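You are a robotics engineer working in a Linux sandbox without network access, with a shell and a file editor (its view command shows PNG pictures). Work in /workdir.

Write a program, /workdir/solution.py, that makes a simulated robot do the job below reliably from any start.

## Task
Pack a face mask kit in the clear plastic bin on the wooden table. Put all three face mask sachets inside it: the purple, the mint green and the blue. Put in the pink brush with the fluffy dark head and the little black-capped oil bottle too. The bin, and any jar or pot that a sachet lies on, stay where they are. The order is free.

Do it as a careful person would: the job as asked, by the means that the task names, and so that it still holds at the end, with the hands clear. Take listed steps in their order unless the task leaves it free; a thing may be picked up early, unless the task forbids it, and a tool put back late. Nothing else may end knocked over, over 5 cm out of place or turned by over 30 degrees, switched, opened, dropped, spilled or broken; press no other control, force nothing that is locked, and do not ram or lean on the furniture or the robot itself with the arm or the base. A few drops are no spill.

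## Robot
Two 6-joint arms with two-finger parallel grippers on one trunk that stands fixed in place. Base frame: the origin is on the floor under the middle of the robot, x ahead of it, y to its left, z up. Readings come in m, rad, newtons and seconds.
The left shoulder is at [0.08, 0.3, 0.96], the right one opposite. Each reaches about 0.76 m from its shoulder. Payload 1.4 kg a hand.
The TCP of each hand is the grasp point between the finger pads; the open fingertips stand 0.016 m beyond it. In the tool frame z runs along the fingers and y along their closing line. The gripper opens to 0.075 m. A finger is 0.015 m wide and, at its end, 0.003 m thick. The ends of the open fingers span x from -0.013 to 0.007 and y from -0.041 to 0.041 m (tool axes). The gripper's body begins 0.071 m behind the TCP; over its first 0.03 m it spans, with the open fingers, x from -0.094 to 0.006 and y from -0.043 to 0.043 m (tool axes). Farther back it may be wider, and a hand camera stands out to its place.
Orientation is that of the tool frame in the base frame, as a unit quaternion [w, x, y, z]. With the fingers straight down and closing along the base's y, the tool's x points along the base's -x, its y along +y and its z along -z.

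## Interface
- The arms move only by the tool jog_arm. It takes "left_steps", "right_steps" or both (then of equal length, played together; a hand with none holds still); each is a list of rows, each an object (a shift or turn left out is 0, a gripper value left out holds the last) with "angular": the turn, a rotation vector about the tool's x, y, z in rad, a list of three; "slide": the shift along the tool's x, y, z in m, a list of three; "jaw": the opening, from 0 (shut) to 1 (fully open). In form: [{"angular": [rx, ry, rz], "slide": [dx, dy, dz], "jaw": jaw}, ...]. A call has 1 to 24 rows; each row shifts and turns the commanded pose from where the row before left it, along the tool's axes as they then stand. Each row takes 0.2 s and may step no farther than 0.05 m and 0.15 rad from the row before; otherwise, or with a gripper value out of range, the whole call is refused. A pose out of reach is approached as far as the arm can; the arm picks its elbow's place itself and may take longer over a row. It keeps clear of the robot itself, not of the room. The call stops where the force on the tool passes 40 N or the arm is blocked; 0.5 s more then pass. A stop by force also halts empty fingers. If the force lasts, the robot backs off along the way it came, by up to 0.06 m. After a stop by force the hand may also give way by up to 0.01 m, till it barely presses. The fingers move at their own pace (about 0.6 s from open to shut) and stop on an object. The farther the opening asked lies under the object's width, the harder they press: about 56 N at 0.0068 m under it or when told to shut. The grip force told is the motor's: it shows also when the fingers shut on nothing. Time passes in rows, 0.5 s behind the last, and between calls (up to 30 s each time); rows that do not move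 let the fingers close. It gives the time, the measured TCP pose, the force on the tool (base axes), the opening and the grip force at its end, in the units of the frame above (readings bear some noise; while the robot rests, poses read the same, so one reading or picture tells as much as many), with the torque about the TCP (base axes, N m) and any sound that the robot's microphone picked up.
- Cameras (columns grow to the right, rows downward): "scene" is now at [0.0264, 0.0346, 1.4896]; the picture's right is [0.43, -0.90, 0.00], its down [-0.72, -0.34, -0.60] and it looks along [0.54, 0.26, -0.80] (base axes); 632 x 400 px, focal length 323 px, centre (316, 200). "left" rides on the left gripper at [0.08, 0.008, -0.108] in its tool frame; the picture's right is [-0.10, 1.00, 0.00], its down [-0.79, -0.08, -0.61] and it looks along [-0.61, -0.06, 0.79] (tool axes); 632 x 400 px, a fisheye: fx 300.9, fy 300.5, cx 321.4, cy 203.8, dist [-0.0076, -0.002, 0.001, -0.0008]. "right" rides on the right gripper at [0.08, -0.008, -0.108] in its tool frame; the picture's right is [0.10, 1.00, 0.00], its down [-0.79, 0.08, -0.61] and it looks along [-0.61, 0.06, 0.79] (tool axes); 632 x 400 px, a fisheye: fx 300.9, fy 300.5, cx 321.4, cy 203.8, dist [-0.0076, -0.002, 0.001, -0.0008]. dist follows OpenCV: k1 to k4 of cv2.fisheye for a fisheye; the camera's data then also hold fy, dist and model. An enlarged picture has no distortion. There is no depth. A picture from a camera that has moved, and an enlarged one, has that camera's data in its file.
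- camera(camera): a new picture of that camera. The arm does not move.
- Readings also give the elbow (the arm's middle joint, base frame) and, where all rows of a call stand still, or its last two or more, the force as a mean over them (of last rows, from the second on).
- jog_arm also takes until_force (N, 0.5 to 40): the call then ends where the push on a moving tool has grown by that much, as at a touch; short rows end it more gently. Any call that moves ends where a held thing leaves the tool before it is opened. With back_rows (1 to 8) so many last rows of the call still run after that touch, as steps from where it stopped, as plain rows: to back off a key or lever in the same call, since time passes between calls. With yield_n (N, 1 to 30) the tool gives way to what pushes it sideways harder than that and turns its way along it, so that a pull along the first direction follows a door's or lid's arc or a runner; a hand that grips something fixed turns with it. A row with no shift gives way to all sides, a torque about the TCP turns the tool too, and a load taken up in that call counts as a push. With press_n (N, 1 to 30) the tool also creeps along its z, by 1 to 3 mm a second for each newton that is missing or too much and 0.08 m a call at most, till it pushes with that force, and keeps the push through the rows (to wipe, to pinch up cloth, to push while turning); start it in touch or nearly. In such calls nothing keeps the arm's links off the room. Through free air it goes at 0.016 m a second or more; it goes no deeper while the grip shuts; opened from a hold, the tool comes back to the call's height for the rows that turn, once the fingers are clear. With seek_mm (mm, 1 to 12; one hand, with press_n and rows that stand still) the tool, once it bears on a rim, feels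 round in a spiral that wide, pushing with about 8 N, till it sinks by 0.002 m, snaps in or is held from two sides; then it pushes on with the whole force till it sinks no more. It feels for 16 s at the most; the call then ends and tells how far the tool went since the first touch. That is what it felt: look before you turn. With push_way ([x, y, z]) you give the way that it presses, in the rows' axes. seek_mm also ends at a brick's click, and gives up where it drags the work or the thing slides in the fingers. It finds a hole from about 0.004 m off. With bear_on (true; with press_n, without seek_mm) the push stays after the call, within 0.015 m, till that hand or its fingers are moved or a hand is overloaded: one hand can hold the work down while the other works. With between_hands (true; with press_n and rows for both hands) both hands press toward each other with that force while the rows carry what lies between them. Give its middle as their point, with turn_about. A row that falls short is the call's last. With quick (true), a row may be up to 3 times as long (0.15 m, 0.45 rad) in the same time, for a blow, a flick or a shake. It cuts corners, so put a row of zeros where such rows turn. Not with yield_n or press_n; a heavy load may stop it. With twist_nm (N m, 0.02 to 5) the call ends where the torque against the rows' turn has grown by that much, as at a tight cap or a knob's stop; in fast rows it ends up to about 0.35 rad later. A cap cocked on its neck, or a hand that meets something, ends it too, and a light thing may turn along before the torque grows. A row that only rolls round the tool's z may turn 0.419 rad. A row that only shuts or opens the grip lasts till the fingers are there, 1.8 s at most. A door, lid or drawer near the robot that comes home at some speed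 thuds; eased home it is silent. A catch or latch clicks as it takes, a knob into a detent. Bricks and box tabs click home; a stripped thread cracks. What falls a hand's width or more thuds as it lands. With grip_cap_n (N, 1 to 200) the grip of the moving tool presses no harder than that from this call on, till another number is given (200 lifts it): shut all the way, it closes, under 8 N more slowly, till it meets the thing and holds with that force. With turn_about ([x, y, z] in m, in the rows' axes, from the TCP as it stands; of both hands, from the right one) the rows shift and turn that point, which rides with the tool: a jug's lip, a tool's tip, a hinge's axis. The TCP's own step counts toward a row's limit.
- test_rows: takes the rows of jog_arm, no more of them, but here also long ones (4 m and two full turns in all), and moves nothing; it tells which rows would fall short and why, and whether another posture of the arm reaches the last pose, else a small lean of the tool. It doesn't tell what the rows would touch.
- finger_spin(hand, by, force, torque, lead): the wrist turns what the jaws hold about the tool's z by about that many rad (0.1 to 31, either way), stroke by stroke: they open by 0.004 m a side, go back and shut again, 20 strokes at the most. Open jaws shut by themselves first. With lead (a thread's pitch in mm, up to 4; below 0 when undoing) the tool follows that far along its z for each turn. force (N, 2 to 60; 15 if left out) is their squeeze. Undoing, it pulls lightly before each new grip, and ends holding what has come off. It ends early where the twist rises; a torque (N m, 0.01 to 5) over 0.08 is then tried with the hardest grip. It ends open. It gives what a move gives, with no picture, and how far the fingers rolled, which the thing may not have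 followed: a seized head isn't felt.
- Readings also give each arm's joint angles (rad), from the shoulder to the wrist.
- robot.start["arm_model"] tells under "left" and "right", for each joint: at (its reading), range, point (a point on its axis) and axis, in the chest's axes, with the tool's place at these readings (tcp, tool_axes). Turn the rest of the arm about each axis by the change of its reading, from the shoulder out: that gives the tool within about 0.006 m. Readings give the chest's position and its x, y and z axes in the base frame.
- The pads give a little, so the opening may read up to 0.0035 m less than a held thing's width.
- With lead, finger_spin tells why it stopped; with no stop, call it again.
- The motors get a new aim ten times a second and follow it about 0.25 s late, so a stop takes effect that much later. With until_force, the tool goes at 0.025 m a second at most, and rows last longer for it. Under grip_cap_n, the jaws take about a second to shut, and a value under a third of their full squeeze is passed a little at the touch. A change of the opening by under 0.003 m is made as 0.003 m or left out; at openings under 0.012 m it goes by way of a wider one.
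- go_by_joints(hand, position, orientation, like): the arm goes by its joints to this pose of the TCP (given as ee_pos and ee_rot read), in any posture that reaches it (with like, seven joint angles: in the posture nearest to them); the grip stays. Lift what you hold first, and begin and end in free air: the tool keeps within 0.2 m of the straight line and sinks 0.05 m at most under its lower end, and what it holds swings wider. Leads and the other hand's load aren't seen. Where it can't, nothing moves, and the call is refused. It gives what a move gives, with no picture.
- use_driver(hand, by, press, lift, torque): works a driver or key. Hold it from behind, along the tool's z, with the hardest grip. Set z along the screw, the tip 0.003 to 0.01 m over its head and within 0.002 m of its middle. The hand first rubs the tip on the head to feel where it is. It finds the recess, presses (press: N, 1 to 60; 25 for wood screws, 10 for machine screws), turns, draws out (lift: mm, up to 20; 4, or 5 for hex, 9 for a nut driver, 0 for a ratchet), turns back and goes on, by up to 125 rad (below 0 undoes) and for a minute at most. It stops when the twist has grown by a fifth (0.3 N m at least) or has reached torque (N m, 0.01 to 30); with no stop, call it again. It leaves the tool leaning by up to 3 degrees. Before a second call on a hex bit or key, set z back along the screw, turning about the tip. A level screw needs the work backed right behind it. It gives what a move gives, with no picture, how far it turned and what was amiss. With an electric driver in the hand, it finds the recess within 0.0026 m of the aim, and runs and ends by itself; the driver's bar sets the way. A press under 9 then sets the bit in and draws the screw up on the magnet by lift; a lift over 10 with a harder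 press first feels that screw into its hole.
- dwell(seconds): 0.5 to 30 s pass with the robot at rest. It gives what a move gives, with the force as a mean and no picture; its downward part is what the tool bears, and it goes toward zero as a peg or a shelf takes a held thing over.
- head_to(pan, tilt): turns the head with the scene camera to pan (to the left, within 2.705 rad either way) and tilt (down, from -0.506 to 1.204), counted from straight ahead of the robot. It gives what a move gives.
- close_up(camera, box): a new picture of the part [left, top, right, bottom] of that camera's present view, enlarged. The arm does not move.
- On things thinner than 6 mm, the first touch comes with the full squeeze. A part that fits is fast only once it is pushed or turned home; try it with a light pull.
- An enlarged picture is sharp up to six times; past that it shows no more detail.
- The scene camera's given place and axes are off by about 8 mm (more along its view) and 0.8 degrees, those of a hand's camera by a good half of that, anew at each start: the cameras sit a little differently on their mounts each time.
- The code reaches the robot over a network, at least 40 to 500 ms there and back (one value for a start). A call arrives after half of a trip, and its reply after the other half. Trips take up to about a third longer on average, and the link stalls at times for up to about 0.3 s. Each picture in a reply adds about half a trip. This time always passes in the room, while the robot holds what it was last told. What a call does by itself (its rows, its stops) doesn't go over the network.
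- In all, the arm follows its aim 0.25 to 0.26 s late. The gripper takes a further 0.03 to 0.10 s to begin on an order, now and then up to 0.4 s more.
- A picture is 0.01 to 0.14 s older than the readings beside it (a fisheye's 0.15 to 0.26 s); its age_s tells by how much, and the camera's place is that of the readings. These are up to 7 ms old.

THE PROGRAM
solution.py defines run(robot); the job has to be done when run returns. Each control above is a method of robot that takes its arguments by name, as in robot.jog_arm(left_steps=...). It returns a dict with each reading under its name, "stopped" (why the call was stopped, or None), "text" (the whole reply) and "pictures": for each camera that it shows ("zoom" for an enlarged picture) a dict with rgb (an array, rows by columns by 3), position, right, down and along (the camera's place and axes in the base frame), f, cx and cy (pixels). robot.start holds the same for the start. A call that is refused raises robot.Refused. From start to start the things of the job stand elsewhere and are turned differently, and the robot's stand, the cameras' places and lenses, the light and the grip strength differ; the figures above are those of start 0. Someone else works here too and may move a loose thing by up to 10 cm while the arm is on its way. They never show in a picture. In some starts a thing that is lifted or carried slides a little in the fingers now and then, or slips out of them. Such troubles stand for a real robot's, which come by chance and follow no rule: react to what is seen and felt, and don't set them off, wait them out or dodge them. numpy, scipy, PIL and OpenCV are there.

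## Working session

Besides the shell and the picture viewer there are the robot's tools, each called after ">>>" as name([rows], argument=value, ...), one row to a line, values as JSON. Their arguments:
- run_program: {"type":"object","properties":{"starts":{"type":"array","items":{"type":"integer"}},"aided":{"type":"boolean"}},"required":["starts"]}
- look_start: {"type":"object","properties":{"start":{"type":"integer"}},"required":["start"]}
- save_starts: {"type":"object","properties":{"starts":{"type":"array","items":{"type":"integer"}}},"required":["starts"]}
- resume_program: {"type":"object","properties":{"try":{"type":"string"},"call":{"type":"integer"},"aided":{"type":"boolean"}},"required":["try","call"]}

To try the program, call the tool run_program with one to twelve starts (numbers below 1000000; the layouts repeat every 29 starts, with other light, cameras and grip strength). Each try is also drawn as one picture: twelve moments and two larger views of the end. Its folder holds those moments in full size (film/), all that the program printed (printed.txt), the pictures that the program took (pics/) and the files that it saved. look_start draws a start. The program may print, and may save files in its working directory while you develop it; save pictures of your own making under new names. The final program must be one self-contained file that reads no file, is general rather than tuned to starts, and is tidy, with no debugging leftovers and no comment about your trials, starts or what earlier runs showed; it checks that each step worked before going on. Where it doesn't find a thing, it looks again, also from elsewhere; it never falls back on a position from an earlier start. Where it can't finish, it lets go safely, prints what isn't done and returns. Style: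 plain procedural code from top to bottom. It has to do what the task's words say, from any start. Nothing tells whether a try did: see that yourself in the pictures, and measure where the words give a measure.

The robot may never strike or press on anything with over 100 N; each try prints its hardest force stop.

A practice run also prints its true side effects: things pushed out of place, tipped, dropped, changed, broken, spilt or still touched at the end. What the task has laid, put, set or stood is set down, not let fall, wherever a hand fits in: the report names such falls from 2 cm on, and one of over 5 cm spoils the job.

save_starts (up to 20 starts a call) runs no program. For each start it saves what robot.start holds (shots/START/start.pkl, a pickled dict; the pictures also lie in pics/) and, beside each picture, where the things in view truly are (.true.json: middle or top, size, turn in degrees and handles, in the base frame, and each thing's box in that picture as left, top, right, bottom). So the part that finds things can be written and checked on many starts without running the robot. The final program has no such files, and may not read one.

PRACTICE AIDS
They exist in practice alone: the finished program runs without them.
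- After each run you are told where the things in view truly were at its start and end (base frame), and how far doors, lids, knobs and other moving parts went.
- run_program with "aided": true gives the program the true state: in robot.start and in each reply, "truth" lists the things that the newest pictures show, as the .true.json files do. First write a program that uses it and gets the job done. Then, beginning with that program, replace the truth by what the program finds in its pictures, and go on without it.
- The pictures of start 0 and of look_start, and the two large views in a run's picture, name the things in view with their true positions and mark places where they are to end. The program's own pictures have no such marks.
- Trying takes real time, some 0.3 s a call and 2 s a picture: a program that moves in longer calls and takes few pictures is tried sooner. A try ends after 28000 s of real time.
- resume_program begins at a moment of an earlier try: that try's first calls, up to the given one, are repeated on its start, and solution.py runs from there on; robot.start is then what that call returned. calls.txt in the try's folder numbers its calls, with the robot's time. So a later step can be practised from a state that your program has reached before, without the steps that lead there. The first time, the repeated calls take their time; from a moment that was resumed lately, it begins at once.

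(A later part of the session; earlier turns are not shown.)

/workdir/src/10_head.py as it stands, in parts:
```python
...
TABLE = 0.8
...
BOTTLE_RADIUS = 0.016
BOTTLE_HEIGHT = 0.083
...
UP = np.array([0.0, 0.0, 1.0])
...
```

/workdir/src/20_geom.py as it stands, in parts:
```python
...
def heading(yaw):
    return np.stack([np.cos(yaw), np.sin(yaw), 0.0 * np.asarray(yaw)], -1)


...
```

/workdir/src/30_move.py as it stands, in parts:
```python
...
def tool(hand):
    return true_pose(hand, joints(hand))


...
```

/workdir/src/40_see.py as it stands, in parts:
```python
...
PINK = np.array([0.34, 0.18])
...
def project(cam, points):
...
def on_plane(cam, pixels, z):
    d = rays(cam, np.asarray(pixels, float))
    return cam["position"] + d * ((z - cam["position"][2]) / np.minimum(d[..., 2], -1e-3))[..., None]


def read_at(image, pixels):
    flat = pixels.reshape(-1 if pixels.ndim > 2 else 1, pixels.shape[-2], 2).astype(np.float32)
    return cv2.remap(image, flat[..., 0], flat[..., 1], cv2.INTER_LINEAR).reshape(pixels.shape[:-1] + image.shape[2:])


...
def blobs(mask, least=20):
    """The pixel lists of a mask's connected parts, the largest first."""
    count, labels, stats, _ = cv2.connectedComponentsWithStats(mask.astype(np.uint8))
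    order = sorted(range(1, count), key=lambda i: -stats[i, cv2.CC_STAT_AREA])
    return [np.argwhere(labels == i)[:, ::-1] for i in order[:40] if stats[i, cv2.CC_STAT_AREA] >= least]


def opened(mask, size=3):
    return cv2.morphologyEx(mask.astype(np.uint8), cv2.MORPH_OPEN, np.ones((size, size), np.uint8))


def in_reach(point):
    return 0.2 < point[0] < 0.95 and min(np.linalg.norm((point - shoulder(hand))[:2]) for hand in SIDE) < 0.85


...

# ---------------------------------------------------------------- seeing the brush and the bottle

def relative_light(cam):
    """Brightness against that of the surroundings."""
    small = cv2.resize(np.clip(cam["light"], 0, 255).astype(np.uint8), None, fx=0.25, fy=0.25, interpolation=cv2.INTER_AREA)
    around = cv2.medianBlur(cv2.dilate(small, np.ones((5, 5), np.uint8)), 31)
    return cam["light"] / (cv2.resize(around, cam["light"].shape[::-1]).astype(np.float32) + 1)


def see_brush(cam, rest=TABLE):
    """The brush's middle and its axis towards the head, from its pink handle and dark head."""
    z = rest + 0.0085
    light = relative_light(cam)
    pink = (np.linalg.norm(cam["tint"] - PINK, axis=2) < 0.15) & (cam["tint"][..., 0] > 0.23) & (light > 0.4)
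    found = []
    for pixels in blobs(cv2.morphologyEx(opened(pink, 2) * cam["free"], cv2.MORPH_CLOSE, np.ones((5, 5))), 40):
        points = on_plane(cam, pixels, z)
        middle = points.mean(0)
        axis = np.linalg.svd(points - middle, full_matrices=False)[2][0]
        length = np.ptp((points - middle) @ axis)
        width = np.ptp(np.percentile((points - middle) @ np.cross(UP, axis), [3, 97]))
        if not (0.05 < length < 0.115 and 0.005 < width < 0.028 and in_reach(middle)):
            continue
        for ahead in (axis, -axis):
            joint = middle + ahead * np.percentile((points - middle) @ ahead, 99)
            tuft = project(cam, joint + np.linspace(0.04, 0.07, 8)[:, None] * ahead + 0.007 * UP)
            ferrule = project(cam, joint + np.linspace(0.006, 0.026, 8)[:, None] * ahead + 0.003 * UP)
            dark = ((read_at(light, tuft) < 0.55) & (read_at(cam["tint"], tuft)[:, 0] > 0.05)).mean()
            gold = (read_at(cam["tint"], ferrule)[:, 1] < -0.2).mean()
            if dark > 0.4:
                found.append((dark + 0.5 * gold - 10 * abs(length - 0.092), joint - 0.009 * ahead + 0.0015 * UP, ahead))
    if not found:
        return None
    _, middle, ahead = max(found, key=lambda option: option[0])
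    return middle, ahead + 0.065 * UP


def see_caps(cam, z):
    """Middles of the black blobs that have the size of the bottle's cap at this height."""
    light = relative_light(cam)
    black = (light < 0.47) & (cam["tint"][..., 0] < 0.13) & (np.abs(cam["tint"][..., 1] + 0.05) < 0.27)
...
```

View /workdir/m.png

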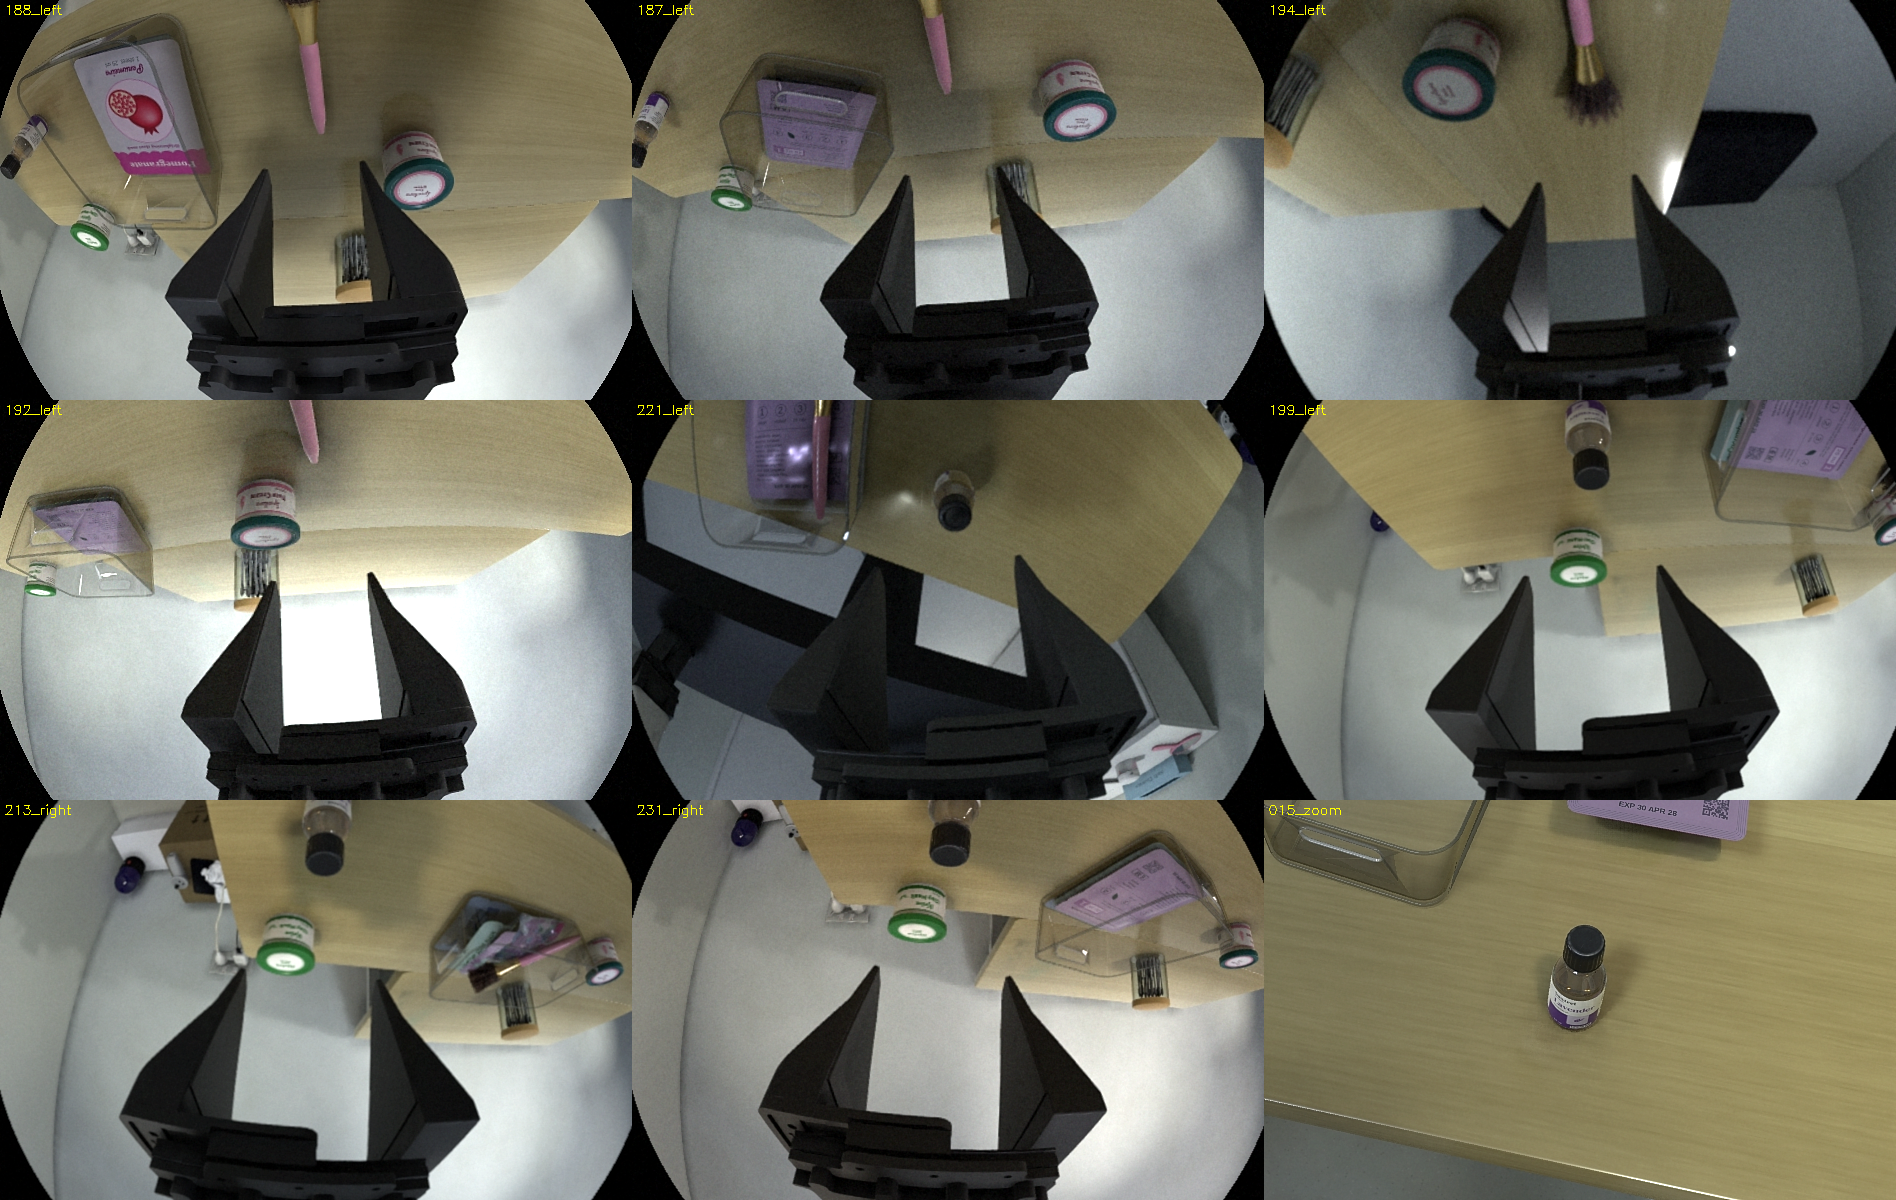

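```bash
cd /workdir && ls runs/016_start3 runs/016_start3/film | head -40; cat runs/016_start3/printed.txt; ls shots | tr '\n' ' '; cat t10.py | head -50; ls runs
```

```text
runs/016_start3:
calls.txt
film
film.png
log.pkl
log.txt
pics
printed.txt
solution.py

runs/016_start3/film:
00_0s.png
01_18s.png
02_41s.png
03_61s.png
04_89s.png
05_116s.png
06_150s.png
07_189s.png
08_234s.png
09_276s.png
10_344s.png
11_415s.png
not packed: []
0 1 10 11 12 13 14 15 16 17 18 19 2 20 21 22 23 24 25 26 27 28 29 3 30 31 4 5 6 7 8 9 import glob,time,sys,pickle
for f in sorted(glob.glob('src/*.py')): exec(open(f).read())
np.set_printoptions(precision=4,suppress=True)
for run in ('006_start1','006_start2','006_start6'):
    log=pickle.load(open(f'runs/{run}/log.pkl','rb'))
    S.update(things={},packed=[],cast={},arm_fix={h:np.zeros(15) for h in SIDE},views={h:[] for h in SIDE})
    v=developed(log[1][1]['pictures']['scene'],'scene'); Z=[developed(log[i][1]['pictures']['zoom'],'scene') for i in range(2,8)]
    print([len(sachet_guesses(v,n,0.87)) for n in TINTS]); sg={}
    for n,c in zip(('purple','mint','blue'),Z):
        p,sh,e=fit_sachet(c,n,sachet_guesses(c,n,0.877)[0],0.1); sg[n]=(p,c,e); print(n,p,sh)
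    calibrate_head(sg); print(S['things']['blue'],S['head_fix'])
    Z=[remounted(c,S['head_fix']) for c in Z]; v=remounted(v,S['head_fix'])
    t=time.time(); print(search_bin(v,[0.5,0.1],0.36,np.radians(np.arange(0,180,3))),time.time()-t)
    b=[t for t in log[1][1]['truth'] if 'bin' in t['name']][0]
    print(search_bin(Z[3],b['centre'],0.03,np.radians(b['yaw']+90+np.arange(-11,13,2))),b['centre'],np.radians(b['yaw']+90))
    print(see_brush(Z[4]),see_bottle(Z[5]),'wide',see_brush(v),see_bottle(v),[t['centre'] for t in log[1][1]['truth'] if 'brush' in t['name'] or 'bottle' in t['name']])
    print([len(viewing_postures(h,8,np.random.default_rng(0))) for h in SIDE])
003_start0
004_start0
005_start35
005_start6
006_start1
006_start2
006_start6
007_start0
007_start6
008_start0
009_start0
010_start0
011_start0
012_start0
013_start0
014_start0
015_start0
016_start10
016_start11
016_start12
016_start15
016_start19
016_start2
016_start3
016_start4
016_start5
016_start7
016_start8
016_start9
```

```bash
cd /workdir && cat runs/016_start8/pics/015_zoom.json | head -c 1500; echo; python3 - <<'P'
import pickle
T0,L,St=pickle.load(open('runs/016_start3/log.pkl','rb'))
for t in T0: print(t)
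P
```

```text
{"position": [0.0332, 0.0182, 1.491], "right": [0.2235, -0.9747, 0.0], "down": [-0.7701, -0.1766, -0.613], "along": [0.5975, 0.137, -0.7901], "f": 1229.3, "cx": 180.4, "cy": 23.0, "age_s": 0.12}
{'name': 'face mask sachet', 'centre': [0.66, -0.049, 0.855], 'size': [0.115, 0.158, 0.005], 'yaw': -90.0, 'tilt': 0, 'foot_top_z': [0.853, 0.858]}
{'name': 'clear organiser bin', 'centre': [0.541, 0.164, 0.837], 'size': [0.146, 0.206, 0.075], 'yaw': -160.0, 'tilt': 0, 'foot_top_z': [0.8, 0.875]}
{'name': 'face mask sachet', 'centre': [0.76, 0.361, 0.897], 'size': [0.115, 0.158, 0.005], 'yaw': -90.0, 'tilt': 0, 'foot_top_z': [0.895, 0.9]}
{'name': 'face mask sachet', 'centre': [0.58, 0.411, 0.855], 'size': [0.115, 0.158, 0.005], 'yaw': -90.0, 'tilt': 0, 'foot_top_z': [0.853, 0.858]}
{'name': 'makeup brush', 'centre': [0.464, 0.383, 0.816], 'size': [0.173, 0.031, 0.031], 'yaw': 124.0, 'tilt': 0, 'foot_top_z': [0.8, 0.831]}
{'name': 'oil dropper bottle', 'centre': [0.47, -0.019, 0.84], 'size': [0.032, 0.032, 0.08], 'yaw': -90.0, 'tilt': 0, 'foot_top_z': [0.8, 0.88]}
{'name': 'lid', 'centre': [0.58, 0.411, 0.848], 'size': [0.072, 0.072, 0.01], 'yaw': -90.0, 'tilt': 0, 'foot_top_z': [0.843, 0.853]}
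{'name': 'face cream jar', 'centre': [0.58, 0.411, 0.825], 'size': [0.064, 0.064, 0.049], 'yaw': -90.0, 'tilt': 0, 'foot_top_z': [0.8, 0.849]}
{'name': 'lid', 'centre': [0.47, -0.019, 0.874], 'size': [0.024, 0.024, 0.018], 'yaw': -90.0, 'tilt': 0, 'foot_top_z': [0.865, 0.883]}
{'name': 'clay mask jar', 'centre': [0.66, -0.049, 0.825], 'size': [0.064, 0.064, 0.049], 'yaw': -90.0, 'tilt': 0, 'foot_top_z': [0.8, 0.849]}
{'name': 'cotton bud pot', 'centre': [0.76, 0.361, 0.847], 'size': [0.074, 0.074, 0.095], 'yaw': -90.0, 'tilt': 0, 'foot_top_z': [0.8, 0.895]}
```

```bash
cd /workdir && cat > dev/data.py <<'P'
# offline access to the pictures of a run, as the program saw them
import glob,json,pickle,numpy as np,cv2
def load(run,G,want=lambda n,k,st:True):
    S=G['S']
    T0,L,St=pickle.load(open(f'runs/{run}/log.pkl','rb')); S.update(St)
    fs=sorted(f for f in glob.glob(f'runs/{run}/pics/*.png') if '/000_' not in f); i=0
    truth={}; 
    for n,k,st,r in L:
        if 'left_joint angles' in r: S['reading']=r
        if k in('camera','close_up'):
            f=fs[i]; i+=1
            if not want(n,k,st): continue
            j=json.load(open(f[:-4]+'.json')) if glob.glob(f[:-4]+'.json') else None
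            if j is None: continue
            pic={a:(np.array(b) if isinstance(b,list) else b) for a,b in j.items()}; pic['rgb']=cv2.imread(f)[...,::-1].copy()
            kind=f.split('_')[-1][:-4]
            if kind in('scene','zoom'): cam=G['remounted'](G['developed'](pic,'scene'),S['head_fix'])
            else:
                class R:
                    def dwell(s,**k): return S['reading']
                    def camera(s,camera): return {'pictures':{camera:pic}}
                S['robot']=R(); cam=G['hand_picture'](kind)
            yield n,kind,st,f,cam,r.get('truth',[])
P
cat > t13.py <<'P'
import glob,sys
for f in sorted(glob.glob('src/*.py')): exec(open(f).read())
sys.path.insert(0,'dev'); from data import load
out=[]
for run in ('016_start3','016_start8','016_start9','016_start12'):
  for n,kind,st,f,cam,T in load(run,globals(),lambda n,k,st:10<n<14):
    for t in T:
        for key in('brush','bottle'):
            if key in t['name'] and np.linalg.norm(project(cam,np.array(t['centre']))-[316,200])<60:
                c=np.array(t['centre'])
                if key=='brush':
                    a=heading(np.radians(t['yaw']))
                    if read_at(cam['light'],project(cam,(c+0.065*a)[None]))[0]>read_at(cam['light'],project(cam,(c-0.065*a)[None]))[0]: a=-a
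                    a=a+0.065*UP; c=np.r_[c[:2],0.81]
                else: a=UP; c=np.r_[c[:2],0.8415]
                side=np.cross(a,c-cam['position']); side/=np.linalg.norm(side)
                s,v=np.meshgrid(np.arange(-0.1,0.1,0.00025),np.arange(-0.025,0.025,0.00025))
                px=project(cam,c+s[...,None]*a+v[...,None]*side)
                im=np.clip(read_at(cam['rgb'],px)*1.7,0,255).astype(np.uint8)
                for k in range(0,800,40): im[:6+6*(k==400),k]=255
                out.append(im[...,::-1])
                if n==12 or n==13:
                    sl=slice(92,108)
                    L=read_at(relative_light(cam),px)[sl].mean(0); Tn=read_at(cam['tint'],px)[sl].mean(0)
                    print(run,key,' '.join(f'{s[0,k]*1e3:.0f}:{L[k]:.2f},{Tn[k,0]:.2f},{Tn[k,1]:.2f}' for k in (range(80,760,60) if key=='brush' else range(220,600,32))))
cv2.imwrite('m.png',np.vstack([np.hstack(out[i:i+2]) for i in range(0,len(out)-1,2)]))
P
python3 t13.py
```

```text
016_start3 brush -80:1.18,0.35,0.22 -65:1.23,0.37,0.24 -50:1.24,0.37,0.24 -35:1.24,0.37,0.24 -20:1.26,0.37,0.24 -5:1.29,0.36,0.24 10:1.04,0.17,-0.17 25:0.90,0.13,-0.43 40:0.83,0.13,-0.44 55:0.19,0.24,-0.03 70:0.27,0.25,0.01 85:0.76,0.09,-0.14
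016_start3 bottle -45:1.28,-0.01,0.05 -37:1.37,-0.01,0.04 -29:1.39,-0.02,0.01 -21:0.57,0.11,-0.25 -13:0.66,0.09,-0.20 -5:0.68,0.10,-0.21 3:1.03,0.04,-0.03 11:0.21,0.06,-0.09 19:0.21,0.03,-0.08 27:0.61,-0.04,0.10 35:0.33,-0.04,0.08 43:0.33,-0.06,0.08
016_start8 brush -80:0.99,0.08,-0.18 -65:1.17,0.28,0.13 -50:1.25,0.34,0.21 -35:1.28,0.34,0.21 -20:1.29,0.35,0.22 -5:1.32,0.35,0.21 10:1.32,0.35,0.22 25:1.05,0.09,-0.36 40:1.18,0.09,-0.39 55:0.31,0.20,-0.07 70:0.23,0.26,-0.09 85:0.26,0.31,-0.12
016_start8 bottle -45:1.26,-0.01,-0.02 -37:0.54,0.10,-0.25 -29:0.58,0.07,-0.16 -21:0.64,0.08,-0.19 -13:0.62,0.07,-0.16 -5:0.26,0.02,-0.10 3:0.23,0.02,-0.16 11:0.35,-0.05,0.07 19:0.31,-0.08,0.07 27:0.34,-0.07,0.08 35:0.34,-0.07,0.06 43:0.37,-0.03,0.00
016_start9 brush -80:0.58,0.15,-0.22 -65:0.69,0.24,-0.08 -50:0.68,0.23,-0.09 -35:0.73,0.25,-0.07 -20:0.74,0.26,-0.05 -5:0.77,0.26,-0.05 10:0.50,0.17,-0.63 25:0.71,0.19,-0.70 40:0.69,0.16,-0.55 55:0.25,0.19,0.03 70:0.40,0.18,-0.01 85:0.61,0.17,-0.15
016_start9 bottle -45:0.54,0.39,0.72 -37:0.84,0.14,0.33 -29:1.29,-0.00,0.06 -21:1.32,-0.02,0.02 -13:0.65,0.07,-0.14 -5:0.60,0.07,-0.15 3:0.61,0.05,-0.15 11:0.60,0.05,-0.13 19:0.39,0.03,-0.08 27:0.25,0.01,-0.15 35:0.32,-0.03,0.05 43:0.37,-0.07,0.09
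016_start12 brush -80:1.33,0.36,0.22 -65:1.32,0.38,0.24 -50:1.31,0.38,0.24 -35:1.33,0.38,0.23 -20:1.32,0.38,0.24 -5:1.33,0.37,0.23 10:0.66,0.11,-0.44 25:0.67,0.11,-0.43 40:0.55,0.15,-0.32 55:0.17,0.20,0.07 70:0.15,0.18,-0.00 85:0.83,0.05,-0.23
016_start12 bottle -45:1.35,-0.01,-0.00 -37:0.93,0.06,-0.10 -29:0.56,0.08,-0.19 -21:0.86,0.03,-0.09 -13:0.57,0.04,-0.12 -5:0.59,0.06,-0.15 3:0.29,0.04,-0.23 11:0.28,0.04,-0.25 19:0.36,-0.01,-0.02 27:0.33,-0.05,0.03 35:0.35,-0.02,0.01 43:0.89,0.07,-0.31
```

View /workdir/m.png

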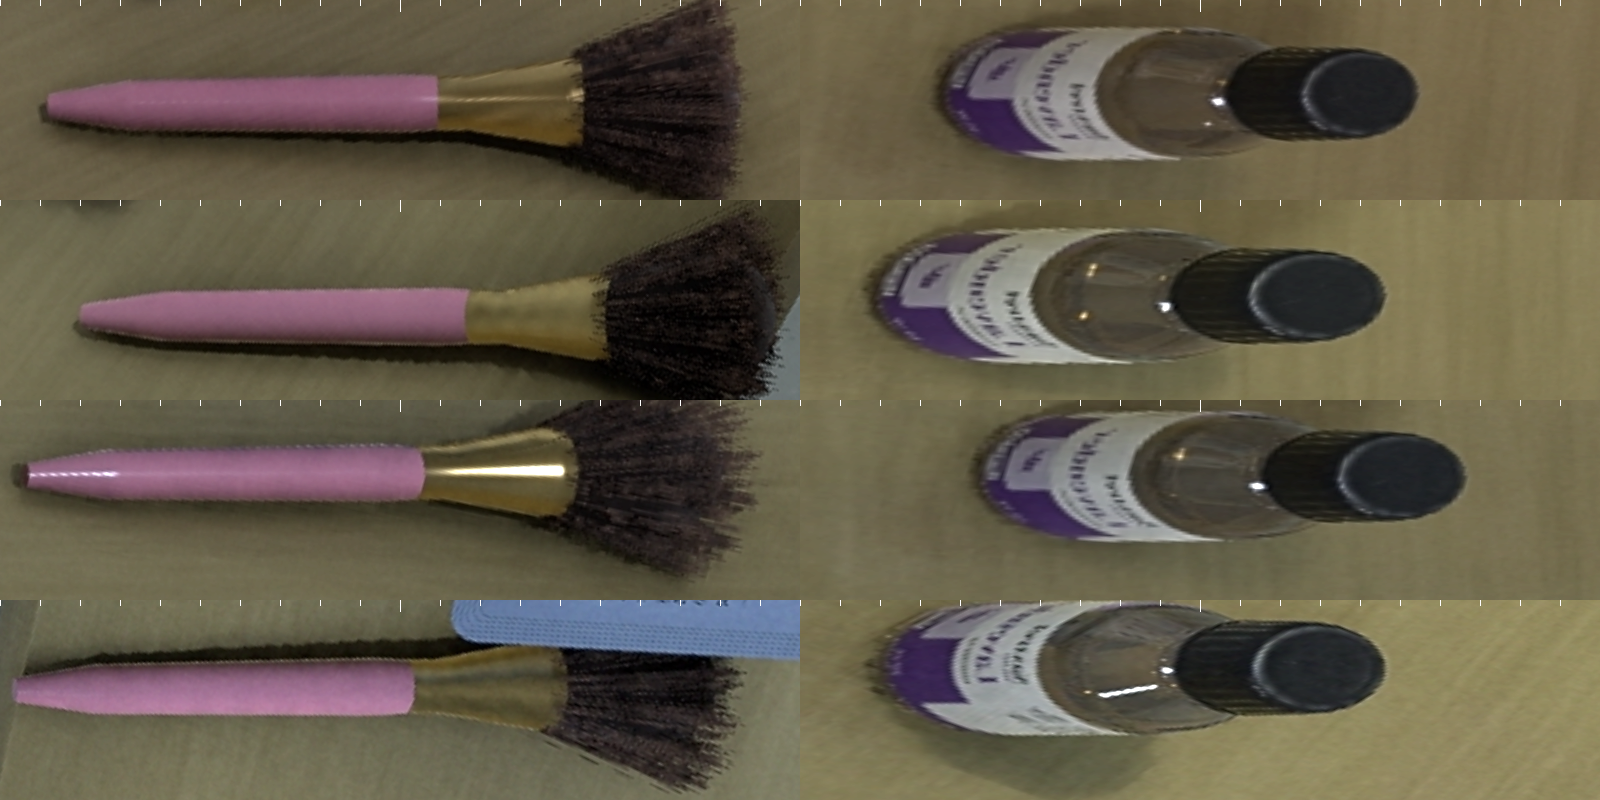

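```bash
cd /workdir && python3 - <<'P'
s=open('src/40_see.py').read()
i=s.index('# ---------------------------------------------------------------- seeing the brush and the bottle')
open('dev/old_solids_see.py','w').write(s[i:])
open('src/40_see.py','w').write(s[:i])
open('src/45_solids_see.py','w').write('''# ---------------------------------------------------------------- seeing the brush and the bottle

def marks(lengths, radius, first, last, count):
    """Points (along, sideways, towards the camera) on arcs round an axis; angles in degrees."""
    angles = np.radians(np.linspace(first, last, count))
    return np.array([[s, radius * np.sin(a), radius * np.cos(a)] for s in lengths for a in angles])


HANDLE, TUFT, LABEL = np.linspace(-0.072, 0.0, 10), np.linspace(0.054, 0.076, 4), np.linspace(-0.032, -0.004, 5)
# For each thing: a colour, its weight, points that have it and points that have not.
TEMPLATES = {
    "brush": [("pink", 0.5, marks(HANDLE, 0.007, -35, 35, 3), marks(HANDLE, 0.0105, -90, 90, 2)),
              ("pink", 0.2, marks([-0.083, -0.08, 0.002, 0.005], 0.002, 0, 0, 1),
               marks([-0.096, -0.093, 0.013, 0.016], 0.002, 0, 0, 1)),
              ("tuft", 0.3, marks(TUFT, 0.012, -50, 50, 3), marks([0.02, 0.03, -0.11, -0.13], 0.008, -20, 20, 2))],
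    "bottle": [("black", 0.65, np.vstack([marks([0.027], 0.009, -90, 90, 7), marks([0.039], 0.009, 0, 330, 12)]),
                np.vstack([marks([0.021], 0.0155, -90, 90, 7), marks([0.044], 0.0155, 90, 270, 7)])),
               ("label", 0.35, marks(LABEL, 0.016, -50, 50, 5), marks(LABEL, 0.021, -90, 90, 2))]}


def add_solid_colours(cam):
    """Give a picture maps, from 0 to 1, of the colours of the brush and the bottle."""
    small = cv2.resize(np.clip(cam["light"], 0, 255).astype(np.uint8), None, fx=0.25, fy=0.25,
                       interpolation=cv2.INTER_AREA)
    around = cv2.medianBlur(cv2.dilate(small, np.ones((5, 5), np.uint8)), 31)
    light = cam["light"] / (cv2.resize(around, cam["light"].shape[::-1]).astype(np.float32) + 1)
    red, blue = cam["tint"][..., 0], cam["tint"][..., 1]

    def ramp(value, low, high):
        return np.clip((value - low) / (high - low), 0, 1).astype(np.float32)

    cam["pink"] = ramp(red, 0.19, 0.27) * ramp(red, 0.6, 0.5) * ramp(np.abs(blue - PINK[1]), 0.24, 0.14) \\
        * ramp(light, 0.3, 0.45)
    cam["tuft"] = ramp(light, 0.62, 0.45) * ramp(red, 0.0, 0.1) * ramp(blue, -0.35, -0.2)
    cam["black"] = ramp(light, 0.56, 0.4) * ramp(red, 0.2, 0.1)
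    cam["label"] = ramp(blue, -0.2, -0.08) * np.maximum(ramp(light, 0.45, 0.7), ramp(blue, 0.15, 0.3))


def likeness(cam, name, middles, axes):
    """From about 0 to 1: how well the picture shows the brush or the bottle at each of these poses."""
    side = np.cross(axes, middles - cam["position"]) + 1e-9
    side /= np.linalg.norm(side, axis=1, keepdims=True)
    frames = np.stack([axes, side, np.cross(axes, side)], 1)
    score = 0
    for colour, weight, *groups in TEMPLATES[name]:
        for sign, points in zip((1, -1), groups):
            pixels = project(cam, middles[:, None] + points @ frames)
            seen = read_at(cam["free"], pixels)
            score = score + sign * weight * (read_at(cam[colour], pixels) * seen).sum(1) / (seen.sum(1) + 0.1)
    return score


def resting(name, x, y, yaw, rest, standing):
    """Middles and axes of the brush or the bottle as it rests on a surface."""
    if standing:
        return np.stack([x, y, 0 * x + rest + BOTTLE_HEIGHT / 2], -1), 0 * heading(yaw) + UP
    height, slope = (0.01, 0.065) if name == "brush" else (BOTTLE_RADIUS, 0.0)
    return np.stack([x, y, 0 * x + rest + height], -1), heading(yaw) + slope * UP


def fit_solid(cam, name, guess, rest):
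    """Fit the brush or the bottle near a guess (middle, axis): its likeness and its pose."""
    middle, axis = guess
    standing = axis[2] > 0.7
    pose = np.array([middle[0], middle[1], np.arctan2(axis[1], axis[0])])
    steps = np.array(list(itertools.product(range(-4, 5), range(-4, 5), [0] if standing else range(-3, 4))), float)
    for size in (0.003, 0.001):
        trials = pose + steps * [size, size, 15 * size]
        score = likeness(cam, name, *resting(name, *trials.T, rest, standing))
        pose = trials[score > score.max() - 0.02].mean(0)
    return score.max(), resting(name, *pose, rest, standing)


def solid_guesses(cam, name, rest):
    """Poses in which a pink patch could be the brush's handle, or a black one the bottle's cap."""
    mask = opened(cam["pink" if name == "brush" else "black"] * cam["free"] > 0.5, 2)
    for pixels in blobs(cv2.morphologyEx(mask, cv2.MORPH_CLOSE, np.ones((5, 5))), 30):
        points = on_plane(cam, pixels, rest + 0.012)
        x, y, _ = points.mean(0)
        axis = np.linalg.svd(points - points.mean(0), full_matrices=False)[2][0]
        length = np.ptp(points @ axis)
        if name == "brush" and 0.03 < length < 0.2:
            yaw = np.repeat(np.arctan2(axis[1], axis[0]) + np.array([0, np.pi]), 17)
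            out = np.tile(np.linspace(0.0, 0.08, 17), 2)
            yield resting(name, x + out * np.cos(yaw), y + out * np.sin(yaw), yaw, rest, False)
        elif name == "bottle" and 0.015 < length < 0.08:
            yaw = np.radians(np.arange(0, 360, 10))
            yield resting(name, x - 0.0325 * np.cos(yaw), y - 0.0325 * np.sin(yaw), yaw, rest, False)
            cap = on_plane(cam, pixels.mean(0)[None], rest + 0.074)
            yield resting(name, cap[:, 0], cap[:, 1], yaw[:1], rest, True)


def see_solid(cam, name, rest=TABLE):
    """The best sighting of the brush or the bottle on a surface: its likeness and its pose."""
    add_solid_colours(cam)
    sightings = [(0.0, None)]
    for middles, axes in solid_guesses(cam, name, rest):
        score = likeness(cam, name, middles, axes)
        best = score.argmax()
        if score[best] > 0.25 and in_reach(middles[best]):
            sightings.append(fit_solid(cam, name, (middles[best], axes[best]), rest))
    return max(sightings, key=lambda sighting: sighting[0])


''')
P
cat > t14.py <<'P'
import glob,sys,time
for f in sorted(glob.glob('src/*.py')): exec(open(f).read())
sys.path.insert(0,'dev'); from data import load
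np.set_printoptions(precision=0,suppress=True,linewidth=200)
for run in sys.argv[1:]:
  home={}
  for n,kind,st,f,cam,T in load(run,globals(),lambda n,k,st:9<n<14 or 'pack_solid' in st or 'look_for' in st):
    for name in('brush','bottle'):
        t=[t for t in T if name in t['name']]
        if kind=='zoom':
            t0=time.time(); sc,p=see_solid(cam,name)
            vis=t and (np.abs(project(cam,np.array(t[0]['centre']))-[316,200])<[300,190]).all()
            if vis and n in(12,13) and name==('brush','bottle')[n-12]: home[name]=p
            if vis or sc>0.3: print(run[4:],n,kind,name,'%.2f'%sc,None if p is None else ((p[0]-t[0]['centre'])[:2]*1e3 if t else p[0]*1e3,'stand' if p[1][2]>0.7 else round(np.degrees(np.arctan2(p[1][1],p[1][0])))),t and (t[0]['yaw'],t[0]['centre'][2]),'' if vis else 'NOT VISIBLE','%.1fs'%(time.time()-t0))
        elif name in home and t and np.linalg.norm(np.array(t[0]['centre'])-home[name][0])<0.02 and np.linalg.norm(tool(kind)[0]-home[name][0])<0.16:
            add_solid_colours(cam); sc,p=fit_solid(cam,name,home[name],TABLE)
            print(run[4:],n,kind,name,'   hand %.2f'%sc,(p[0]-home[name][0])[:2]*1e3,'h %.3f'%(tool(kind)[0][2]-0.8))
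P
python3 t14.py 016_start2 016_start5 016_start7 016_start8 016_start9 016_start11 016_start12 016_start19
```

```text
start2 10 zoom brush 0.97 (array([-7., -0.]), -178) (-178.0, 0.816)  0.0s
start2 10 zoom bottle 0.94 (array([-9.,  1.]), 'stand') (-90.0, 0.84)  0.1s
start2 11 zoom brush 0.98 (array([-7., -1.]), -178) (-178.0, 0.816)  0.0s
start2 11 zoom bottle 0.96 (array([-9.,  1.]), 'stand') (-90.0, 0.84)  0.1s
start2 12 zoom brush 0.98 (array([-7., -1.]), -178) (-178.0, 0.816)  0.0s
start2 12 zoom bottle 0.42 (array([-37., 325.]), -175) (-90.0, 0.84) NOT VISIBLE 0.1s
start2 13 zoom bottle 0.95 (array([-9.,  1.]), 'stand') (-90.0, 0.84)  0.1s
start2 154 left brush    hand 0.84 [ 4. -0.] h 0.142
start2 161 zoom brush 0.97 (array([-8.,  0.]), -178) (-178.0, 0.816)  0.1s
start2 161 zoom bottle 0.94 (array([-9.,  1.]), 'stand') (-90.0, 0.84)  0.2s
start2 162 zoom brush 0.98 (array([-7., -1.]), -178) (-178.0, 0.816)  0.1s
start2 162 zoom bottle 0.43 (array([-37., 325.]), -175) (-90.0, 0.84) NOT VISIBLE 0.1s
start2 166 left brush    hand 0.96 [0. 1.] h 0.143
start2 173 zoom brush 0.97 (array([-8., -0.]), -178) (-178.0, 0.816)  0.0s
start2 173 zoom bottle 0.94 (array([-9.,  1.]), 'stand') (-90.0, 0.84)  0.1s
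start2 174 zoom brush 0.98 (array([-7., -1.]), -178) (-178.0, 0.816)  0.1s
start2 174 zoom bottle 0.42 (array([-37., 325.]), -175) (-90.0, 0.84) NOT VISIBLE 0.1s
start2 178 left brush    hand 0.96 [-1.  1.] h 0.142
start2 185 zoom brush 0.97 (array([-8.,  0.]), -178) (-178.0, 0.816)  0.1s
start2 185 zoom bottle 0.94 (array([-9.,  1.]), 'stand') (-90.0, 0.84)  0.2s
start2 186 zoom brush 0.98 (array([-7., -1.]), -178) (-178.0, 0.816)  0.1s
start2 186 zoom bottle 0.43 (array([-36., 326.]), -175) (-90.0, 0.84) NOT VISIBLE 0.1s
start2 190 right bottle    hand 0.95 [ 0. -2.] h 0.166
start2 194 right bottle    hand 0.98 [ 1. -3.] h 0.100
start5 10 zoom brush 0.97 (array([ 1., -9.]), 179) (180.0, 0.816)  0.0s
start5 10 zoom bottle 0.93 (array([-1., -8.]), 'stand') (-90.0, 0.84)  0.1s
start5 11 zoom brush 0.98 (array([ 2., -9.]), 179) (180.0, 0.816)  0.0s
start5 11 zoom bottle 0.95 (array([-2., -8.]), 'stand') (-90.0, 0.84)  0.1s
start5 12 zoom brush 0.99 (array([  1., -10.]), 179) (180.0, 0.816)  0.0s
start5 13 zoom bottle 0.95 (array([-2., -8.]), 'stand') (-90.0, 0.84)  0.1s
start5 154 left brush    hand 0.63 [-0. -1.] h 0.147
start5 161 zoom brush 0.96 (array([ 1., -9.]), 179) (180.0, 0.816)  0.0s
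start5 161 zoom bottle 0.94 (array([-1., -8.]), 'stand') (-90.0, 0.84)  0.1s
start5 162 zoom brush 0.99 (array([  1., -10.]), 180) (180.0, 0.816)  0.1s
start5 166 left brush    hand 0.60 [-1. -1.] h 0.144
start5 173 zoom brush 0.97 (array([ 1., -9.]), 179) (180.0, 0.816)  0.0s
start5 173 zoom bottle 0.93 (array([-1., -8.]), 'stand') (-90.0, 0.84)  0.1s
start5 174 zoom brush 0.99 (array([  1., -10.]), 180) (180.0, 0.816)  0.1s
start5 174 zoom bottle 0.42 (array([142., 433.]), 129) (-90.0, 0.84) NOT VISIBLE 0.1s
start5 178 left brush    hand 0.65 [ 1. -1.] h 0.144
start5 185 zoom brush 0.96 (array([ 1., -9.]), 179) (180.0, 0.816)  0.0s
start5 185 zoom bottle 0.94 (array([-1., -8.]), 'stand') (-90.0, 0.84)  0.1s
start5 186 zoom brush 0.99 (array([  1., -10.]), 179) (180.0, 0.816)  0.1s
start5 186 zoom bottle 0.36 (array([145., 438.]), 115) (-90.0, 0.84) NOT VISIBLE 0.1s
start5 190 left bottle    hand 0.97 [ 1. -3.] h 0.163
start5 194 left bottle    hand 0.98 [ 8. -1.] h 0.099
start7 10 zoom brush 0.99 (array([ 5., -2.]), -86) (-85.0, 0.816)  0.0s
start7 10 zoom bottle 0.94 (array([ 5., -1.]), 'stand') (-90.0, 0.84)  0.1s
start7 11 zoom bottle 0.95 (array([ 6., -0.]), 'stand') (-90.0, 0.84)  0.1s
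start7 12 zoom brush 0.99 (array([ 6., -2.]), -85) (-85.0, 0.816)  0.0s
start7 12 zoom bottle 0.43 (array([ 47., 399.]), -154) (-90.0, 0.84) NOT VISIBLE 0.1s
start7 13 zoom bottle 0.95 (array([ 6., -0.]), 'stand') (-90.0, 0.84)  0.1s
start7 156 left brush    hand 0.99 [ 2. -3.] h 0.142
start7 160 left brush    hand 0.99 [ 1. -2.] h 0.042
start7 184 left bottle    hand 0.77 [ 0. -2.] h 0.167
start7 191 zoom brush 0.93 (array([16.,  4.]), 15) (15.0, 0.829)  0.0s
start7 191 zoom bottle 0.93 (array([ 6., -1.]), 'stand') (-90.0, 0.84)  0.1s
start7 192 zoom brush 0.95 (array([16.,  3.]), 14) (15.0, 0.829)  0.1s
start7 192 zoom bottle 0.95 (array([ 6., -0.]), 'stand') (-90.0, 0.84)  0.2s
start7 197 left bottle    hand 0.77 [ 0. -2.] h 0.165
start7 204 zoom brush 0.93 (array([16.,  3.]), 15) (15.0, 0.829)  0.1s
start7 204 zoom bottle 0.94 (array([ 5., -1.]), 'stand') (-90.0, 0.84)  0.1s
start7 205 zoom brush 0.95 (array([16.,  3.]), 14) (15.0, 0.829)  0.0s
start7 205 zoom bottle 0.95 (array([ 6., -0.]), 'stand') (-90.0, 0.84)  0.1s
start7 210 left bottle    hand 0.77 [ 0. -2.] h 0.167
start7 217 zoom brush 0.93 (array([16.,  4.]), 15) (15.0, 0.829)  0.0s
start7 217 zoom bottle 0.94 (array([ 5., -1.]), 'stand') (-90.0, 0.84)  0.1s
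start7 218 zoom brush 0.94 (array([16.,  3.]), 14) (15.0, 0.829)  0.0s
start7 218 zoom bottle 0.95 (array([ 6., -0.]), 'stand') (-90.0, 0.84)  0.1s
start8 10 zoom brush 0.99 (array([-10.,  -0.]), 160) (160.0, 0.816)  0.0s
start8 10 zoom bottle 0.93 (array([-9., -1.]), 'stand') (-90.0, 0.84)  0.1s
start8 11 zoom brush 0.67 (array([ 48., -20.]), -15) (160.0, 0.816) NOT VISIBLE 0.1s
start8 11 zoom bottle 0.67 (array([118., 393.]), -151) (-90.0, 0.84)  0.1s
start8 12 zoom brush 0.99 (array([-10.,  -1.]), 160) (160.0, 0.816)  0.1s
start8 12 zoom bottle 0.69 (array([ 66., 415.]), -84) (-90.0, 0.84) NOT VISIBLE 0.1s
start8 13 zoom bottle 0.94 (array([-10.,   0.]), 'stand') (-90.0, 0.84)  0.1s
start9 10 zoom brush 0.99 (array([ 8., -2.]), 90) (91.0, 0.816)  0.1s
start9 10 zoom bottle 0.93 (array([ 5., -6.]), 'stand') (-90.0, 0.84)  0.2s
start9 11 zoom bottle 0.65 (array([135., 389.]), -149) (-90.0, 0.84) NOT VISIBLE 0.1s
start9 12 zoom brush 0.99 (array([ 7., -4.]), 91) (91.0, 0.816)  0.1s
start9 12 zoom bottle 0.57 (array([-127.,  385.]), 103) (-90.0, 0.84) NOT VISIBLE 0.1s
start9 13 zoom bottle 0.94 (array([ 4., -6.]), 'stand') (-90.0, 0.84)  0.0s
start9 161 left brush    hand 0.98 [-1.  3.] h 0.146
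start9 168 zoom brush 0.99 (array([ 8., -3.]), 91) (91.0, 0.816)  0.0s
start9 168 zoom bottle 0.93 (array([ 5., -6.]), 'stand') (-90.0, 0.84)  0.1s
start9 169 zoom brush 0.99 (array([ 8., -3.]), 90) (91.0, 0.816)  0.1s
start9 169 zoom bottle 0.60 (array([-129.,  384.]), 109) (-90.0, 0.84) NOT VISIBLE 0.1s
start9 173 left brush    hand 0.98 [-0.  3.] h 0.146
start9 180 zoom brush 0.99 (array([ 8., -3.]), 90) (91.0, 0.816)  0.0s
start9 180 zoom bottle 0.93 (array([ 5., -5.]), 'stand') (-90.0, 0.84)  0.1s
start9 181 zoom brush 0.99 (array([ 8., -4.]), 90) (91.0, 0.816)  0.1s
start9 181 zoom bottle 0.57 (array([-127.,  385.]), 103) (-90.0, 0.84) NOT VISIBLE 0.1s
start9 185 left brush    hand 0.98 [-0.  3.] h 0.145
start9 192 zoom brush 0.99 (array([ 8., -2.]), 90) (91.0, 0.816)  0.0s
start9 192 zoom bottle 0.93 (array([ 5., -6.]), 'stand') (-90.0, 0.84)  0.2s
start9 193 zoom brush 0.99 (array([ 7., -4.]), 90) (91.0, 0.816)  0.1s
start9 193 zoom bottle 0.56 (array([-128.,  385.]), 102) (-90.0, 0.84) NOT VISIBLE 0.1s
start9 197 left bottle    hand 0.97 [ 2. -1.] h 0.165
start9 201 left bottle    hand 0.99 [4. 1.] h 0.099
start11 10 zoom brush 0.98 (array([2., 1.]), -70) (-68.0, 0.816)  0.0s
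start11 10 zoom bottle 0.94 (array([2., 2.]), 'stand') (-90.0, 0.84)  0.1s
start11 11 zoom brush 0.98 (array([2., 3.]), -70) (-68.0, 0.816)  0.1s
start11 11 zoom bottle 0.95 (array([2., 2.]), 'stand') (-90.0, 0.84)  0.2s
start11 12 zoom brush 0.99 (array([2., 1.]), -70) (-68.0, 0.816)  0.1s
start11 12 zoom bottle 0.91 (array([-133.,  558.]), 83) (-90.0, 0.84) NOT VISIBLE 0.2s
start11 13 zoom bottle 0.96 (array([3., 3.]), 'stand') (-90.0, 0.84)  0.1s
start11 153 zoom brush 0.98 (array([3., 1.]), -70) (-68.0, 0.816)  0.1s
start11 153 zoom bottle 0.95 (array([3., 2.]), 'stand') (-90.0, 0.84)  0.2s
start11 154 zoom brush 0.99 (array([2., 1.]), -70) (-68.0, 0.816)  0.1s
start11 154 zoom bottle 0.91 (array([-133.,  557.]), 83) (-90.0, 0.84) NOT VISIBLE 0.2s
start11 156 zoom brush 0.98 (array([3., 1.]), -70) (-68.0, 0.816)  0.1s
start11 156 zoom bottle 0.95 (array([3., 2.]), 'stand') (-90.0, 0.84)  0.2s
start11 157 zoom brush 0.99 (array([2., 1.]), -70) (-68.0, 0.816)  0.1s
start11 157 zoom bottle 0.91 (array([-133.,  558.]), 83) (-90.0, 0.84) NOT VISIBLE 0.1s
start11 159 zoom brush 0.98 (array([3., 1.]), -70) (-68.0, 0.816)  0.0s
start11 159 zoom bottle 0.94 (array([3., 2.]), 'stand') (-90.0, 0.84)  0.1s
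start11 160 zoom brush 0.99 (array([2., 1.]), -70) (-68.0, 0.816)  0.1s
start11 160 zoom bottle 0.91 (array([-133.,  558.]), 83) (-90.0, 0.84) NOT VISIBLE 0.1s
start11 164 left bottle    hand 0.97 [2. 0.] h 0.169
start11 170 zoom brush 0.98 (array([3., 1.]), -70) (-68.0, 0.816)  0.0s
start11 170 zoom bottle 0.95 (array([3., 2.]), 'stand') (-90.0, 0.84)  0.1s
start11 171 zoom bottle 0.96 (array([2., 3.]), 'stand') (-90.0, 0.84)  0.1s
start11 175 left bottle    hand 0.96 [2. 0.] h 0.161
start11 179 left bottle    hand 0.98 [4. 2.] h 0.099
start12 10 zoom brush 0.98 (array([-7.,  0.]), -2) (-5.0, 0.816)  0.0s
start12 10 zoom bottle 0.96 (array([-11.,  -2.]), 'stand') (-90.0, 0.84)  0.1s
start12 11 zoom bottle 0.43 (array([265., 353.]), 103) (-90.0, 0.84) NOT VISIBLE 0.0s
start12 12 zoom brush 0.99 (array([-7., -1.]), -3) (-5.0, 0.816)  0.1s
start12 12 zoom bottle 0.53 (array([-119.,  615.]), 36) (-90.0, 0.84) NOT VISIBLE 0.1s
start12 13 zoom bottle 0.97 (array([-12.,  -2.]), 'stand') (-90.0, 0.84)  0.1s
start12 150 left brush    hand 0.99 [ 0. -2.] h 0.142
start12 154 left brush    hand 0.99 [ 3. -3.] h 0.043
start12 178 right bottle    hand 0.97 [2. 1.] h 0.171
start12 184 zoom brush 0.96 (array([12., -0.]), -43) (-42.0, 0.84)  0.0s
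start12 184 zoom bottle 0.96 (array([-11.,  -2.]), 'stand') (-90.0, 0.84)  0.1s
start12 185 zoom bottle 0.97 (array([-12.,  -2.]), 'stand') (-90.0, 0.84)  0.1s
start12 189 right bottle    hand 0.96 [1. 0.] h 0.174
start12 195 zoom brush 0.93 (array([15., -4.]), -31) (-43.0, 0.851)  0.0s
start12 195 zoom bottle 0.97 (array([-11.,  -2.]), 'stand') (-90.0, 0.84)  0.1s
start12 196 zoom bottle 0.97 (array([-11.,  -2.]), 'stand') (-90.0, 0.84)  0.1s
start12 200 right bottle    hand 0.95 [2. 0.] h 0.171
start12 206 zoom brush 0.97 (array([10., -2.]), -27) (-40.0, 0.843)  0.0s
start12 206 zoom bottle 0.96 (array([-11.,  -2.]), 'stand') (-90.0, 0.84)  0.1s
start12 207 zoom bottle 0.97 (array([-11.,  -2.]), 'stand') (-90.0, 0.84)  0.1s
start19 10 zoom brush 0.97 (array([ 0., -3.]), -176) (-175.0, 0.816)  0.2s
start19 10 zoom bottle 0.97 (array([-1., -2.]), 'stand') (-90.0, 0.84)  0.2s
start19 11 zoom bottle 0.98 (array([-2., -1.]), 'stand') (-90.0, 0.84)  0.2s
start19 12 zoom brush 0.98 (array([ 0., -4.]), -175) (-175.0, 0.816)  0.0s
start19 13 zoom bottle 0.98 (array([-1., -2.]), 'stand') (-90.0, 0.84)  0.1s
start19 158 left brush    hand 0.63 [-15.  -0.] h 0.147
start19 165 zoom brush 0.96 (array([-0., -3.]), -175) (-175.0, 0.816)  0.0s
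start19 165 zoom bottle 0.97 (array([-1., -2.]), 'stand') (-90.0, 0.84)  0.2s
start19 166 zoom brush 0.98 (array([ 0., -4.]), -175) (-175.0, 0.816)  0.1s
start19 166 zoom bottle 0.39 (array([-128.,  494.]), -58) (-90.0, 0.84) NOT VISIBLE 0.1s
start19 170 left brush    hand 0.63 [-13.  -1.] h 0.147
start19 177 zoom brush 0.96 (array([-1., -3.]), -176) (-175.0, 0.816)  0.0s
start19 177 zoom bottle 0.98 (array([-1., -2.]), 'stand') (-90.0, 0.84)  0.1s
start19 178 zoom brush 0.98 (array([ 0., -4.]), -175) (-175.0, 0.816)  0.0s
start19 178 zoom bottle 0.36 (array([-129.,  494.]), -58) (-90.0, 0.84) NOT VISIBLE 0.1s
start19 182 left brush    hand 0.64 [-15.  -0.] h 0.150
start19 189 zoom brush 0.97 (array([-0., -3.]), -175) (-175.0, 0.816)  0.0s
start19 189 zoom bottle 0.96 (array([-2., -2.]), 'stand') (-90.0, 0.84)  0.2s
start19 190 zoom brush 0.98 (array([ 0., -3.]), -175) (-175.0, 0.816)  0.0s
start19 194 right bottle    hand 0.79 [ 6. -1.] h 0.167
start19 200 zoom brush 0.96 (array([-0., -3.]), -175) (-175.0, 0.816)  0.0s
start19 200 zoom bottle 0.97 (array([-1., -2.]), 'stand') (-90.0, 0.84)  0.1s
start19 201 zoom bottle 0.98 (array([-2., -2.]), 'stand') (-90.0, 0.84)  0.1s
start19 205 right bottle    hand 0.96 [ 3. -2.] h 0.166
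start19 211 zoom brush 0.96 (array([-0., -3.]), -175) (-175.0, 0.816)  0.0s
start19 211 zoom bottle 0.97 (array([-2., -2.]), 'stand') (-90.0, 0.84)  0.1s
start19 212 zoom bottle 0.98 (array([-2., -2.]), 'stand') (-90.0, 0.84)  0.1s
start19 216 right bottle    hand 0.96 [ 3. -2.] h 0.165
start19 222 zoom brush 0.96 (array([-0., -3.]), -175) (-175.0, 0.816)  0.0s
start19 222 zoom bottle 0.97 (array([-2., -2.]), 'stand') (-90.0, 0.84)  0.1s
start19 223 zoom bottle 0.98 (array([-2., -2.]), 'stand') (-90.0, 0.84)  0.2s
```

```bash
cd /workdir && cat > t15.py <<'P'
import glob,sys,time
for f in sorted(glob.glob('src/*.py')): exec(open(f).read())
sys.path.insert(0,'dev'); from data import load
out=[]
for a in sys.argv[1:]:
  run,c,name=a.split(':')
  for n,kind,st,f,cam,T in load(run,globals(),lambda n,k,st:n==int(c)):
    sc,p=see_solid(cam,name); im=np.clip(cam['rgb'][...,::-1]*1.6,0,255).astype(np.uint8).copy()
    if p is not None:
        px=project(cam,p[0]+np.array([[-0.04],[0.04]])*p[1]).astype(int); cv2.arrowedLine(im,tuple(map(int,px[0])),tuple(map(int,px[1])),(0,255,0),1)
    cv2.putText(im,f'{a} {sc:.2f}',(4,14),0,0.5,(0,255,255),1); out.append(im)
while len(out)%3: out.append(out[0]*0)
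cv2.imwrite('m.png',np.vstack([np.hstack(out[i:i+3]) for i in range(0,len(out),3)]))
P
python3 t15.py 016_start11:12:bottle 016_start8:11:bottle 016_start8:12:bottle 016_start9:11:bottle 016_start9:12:bottle 016_start8:11:brush
```

```text
(no output)
```

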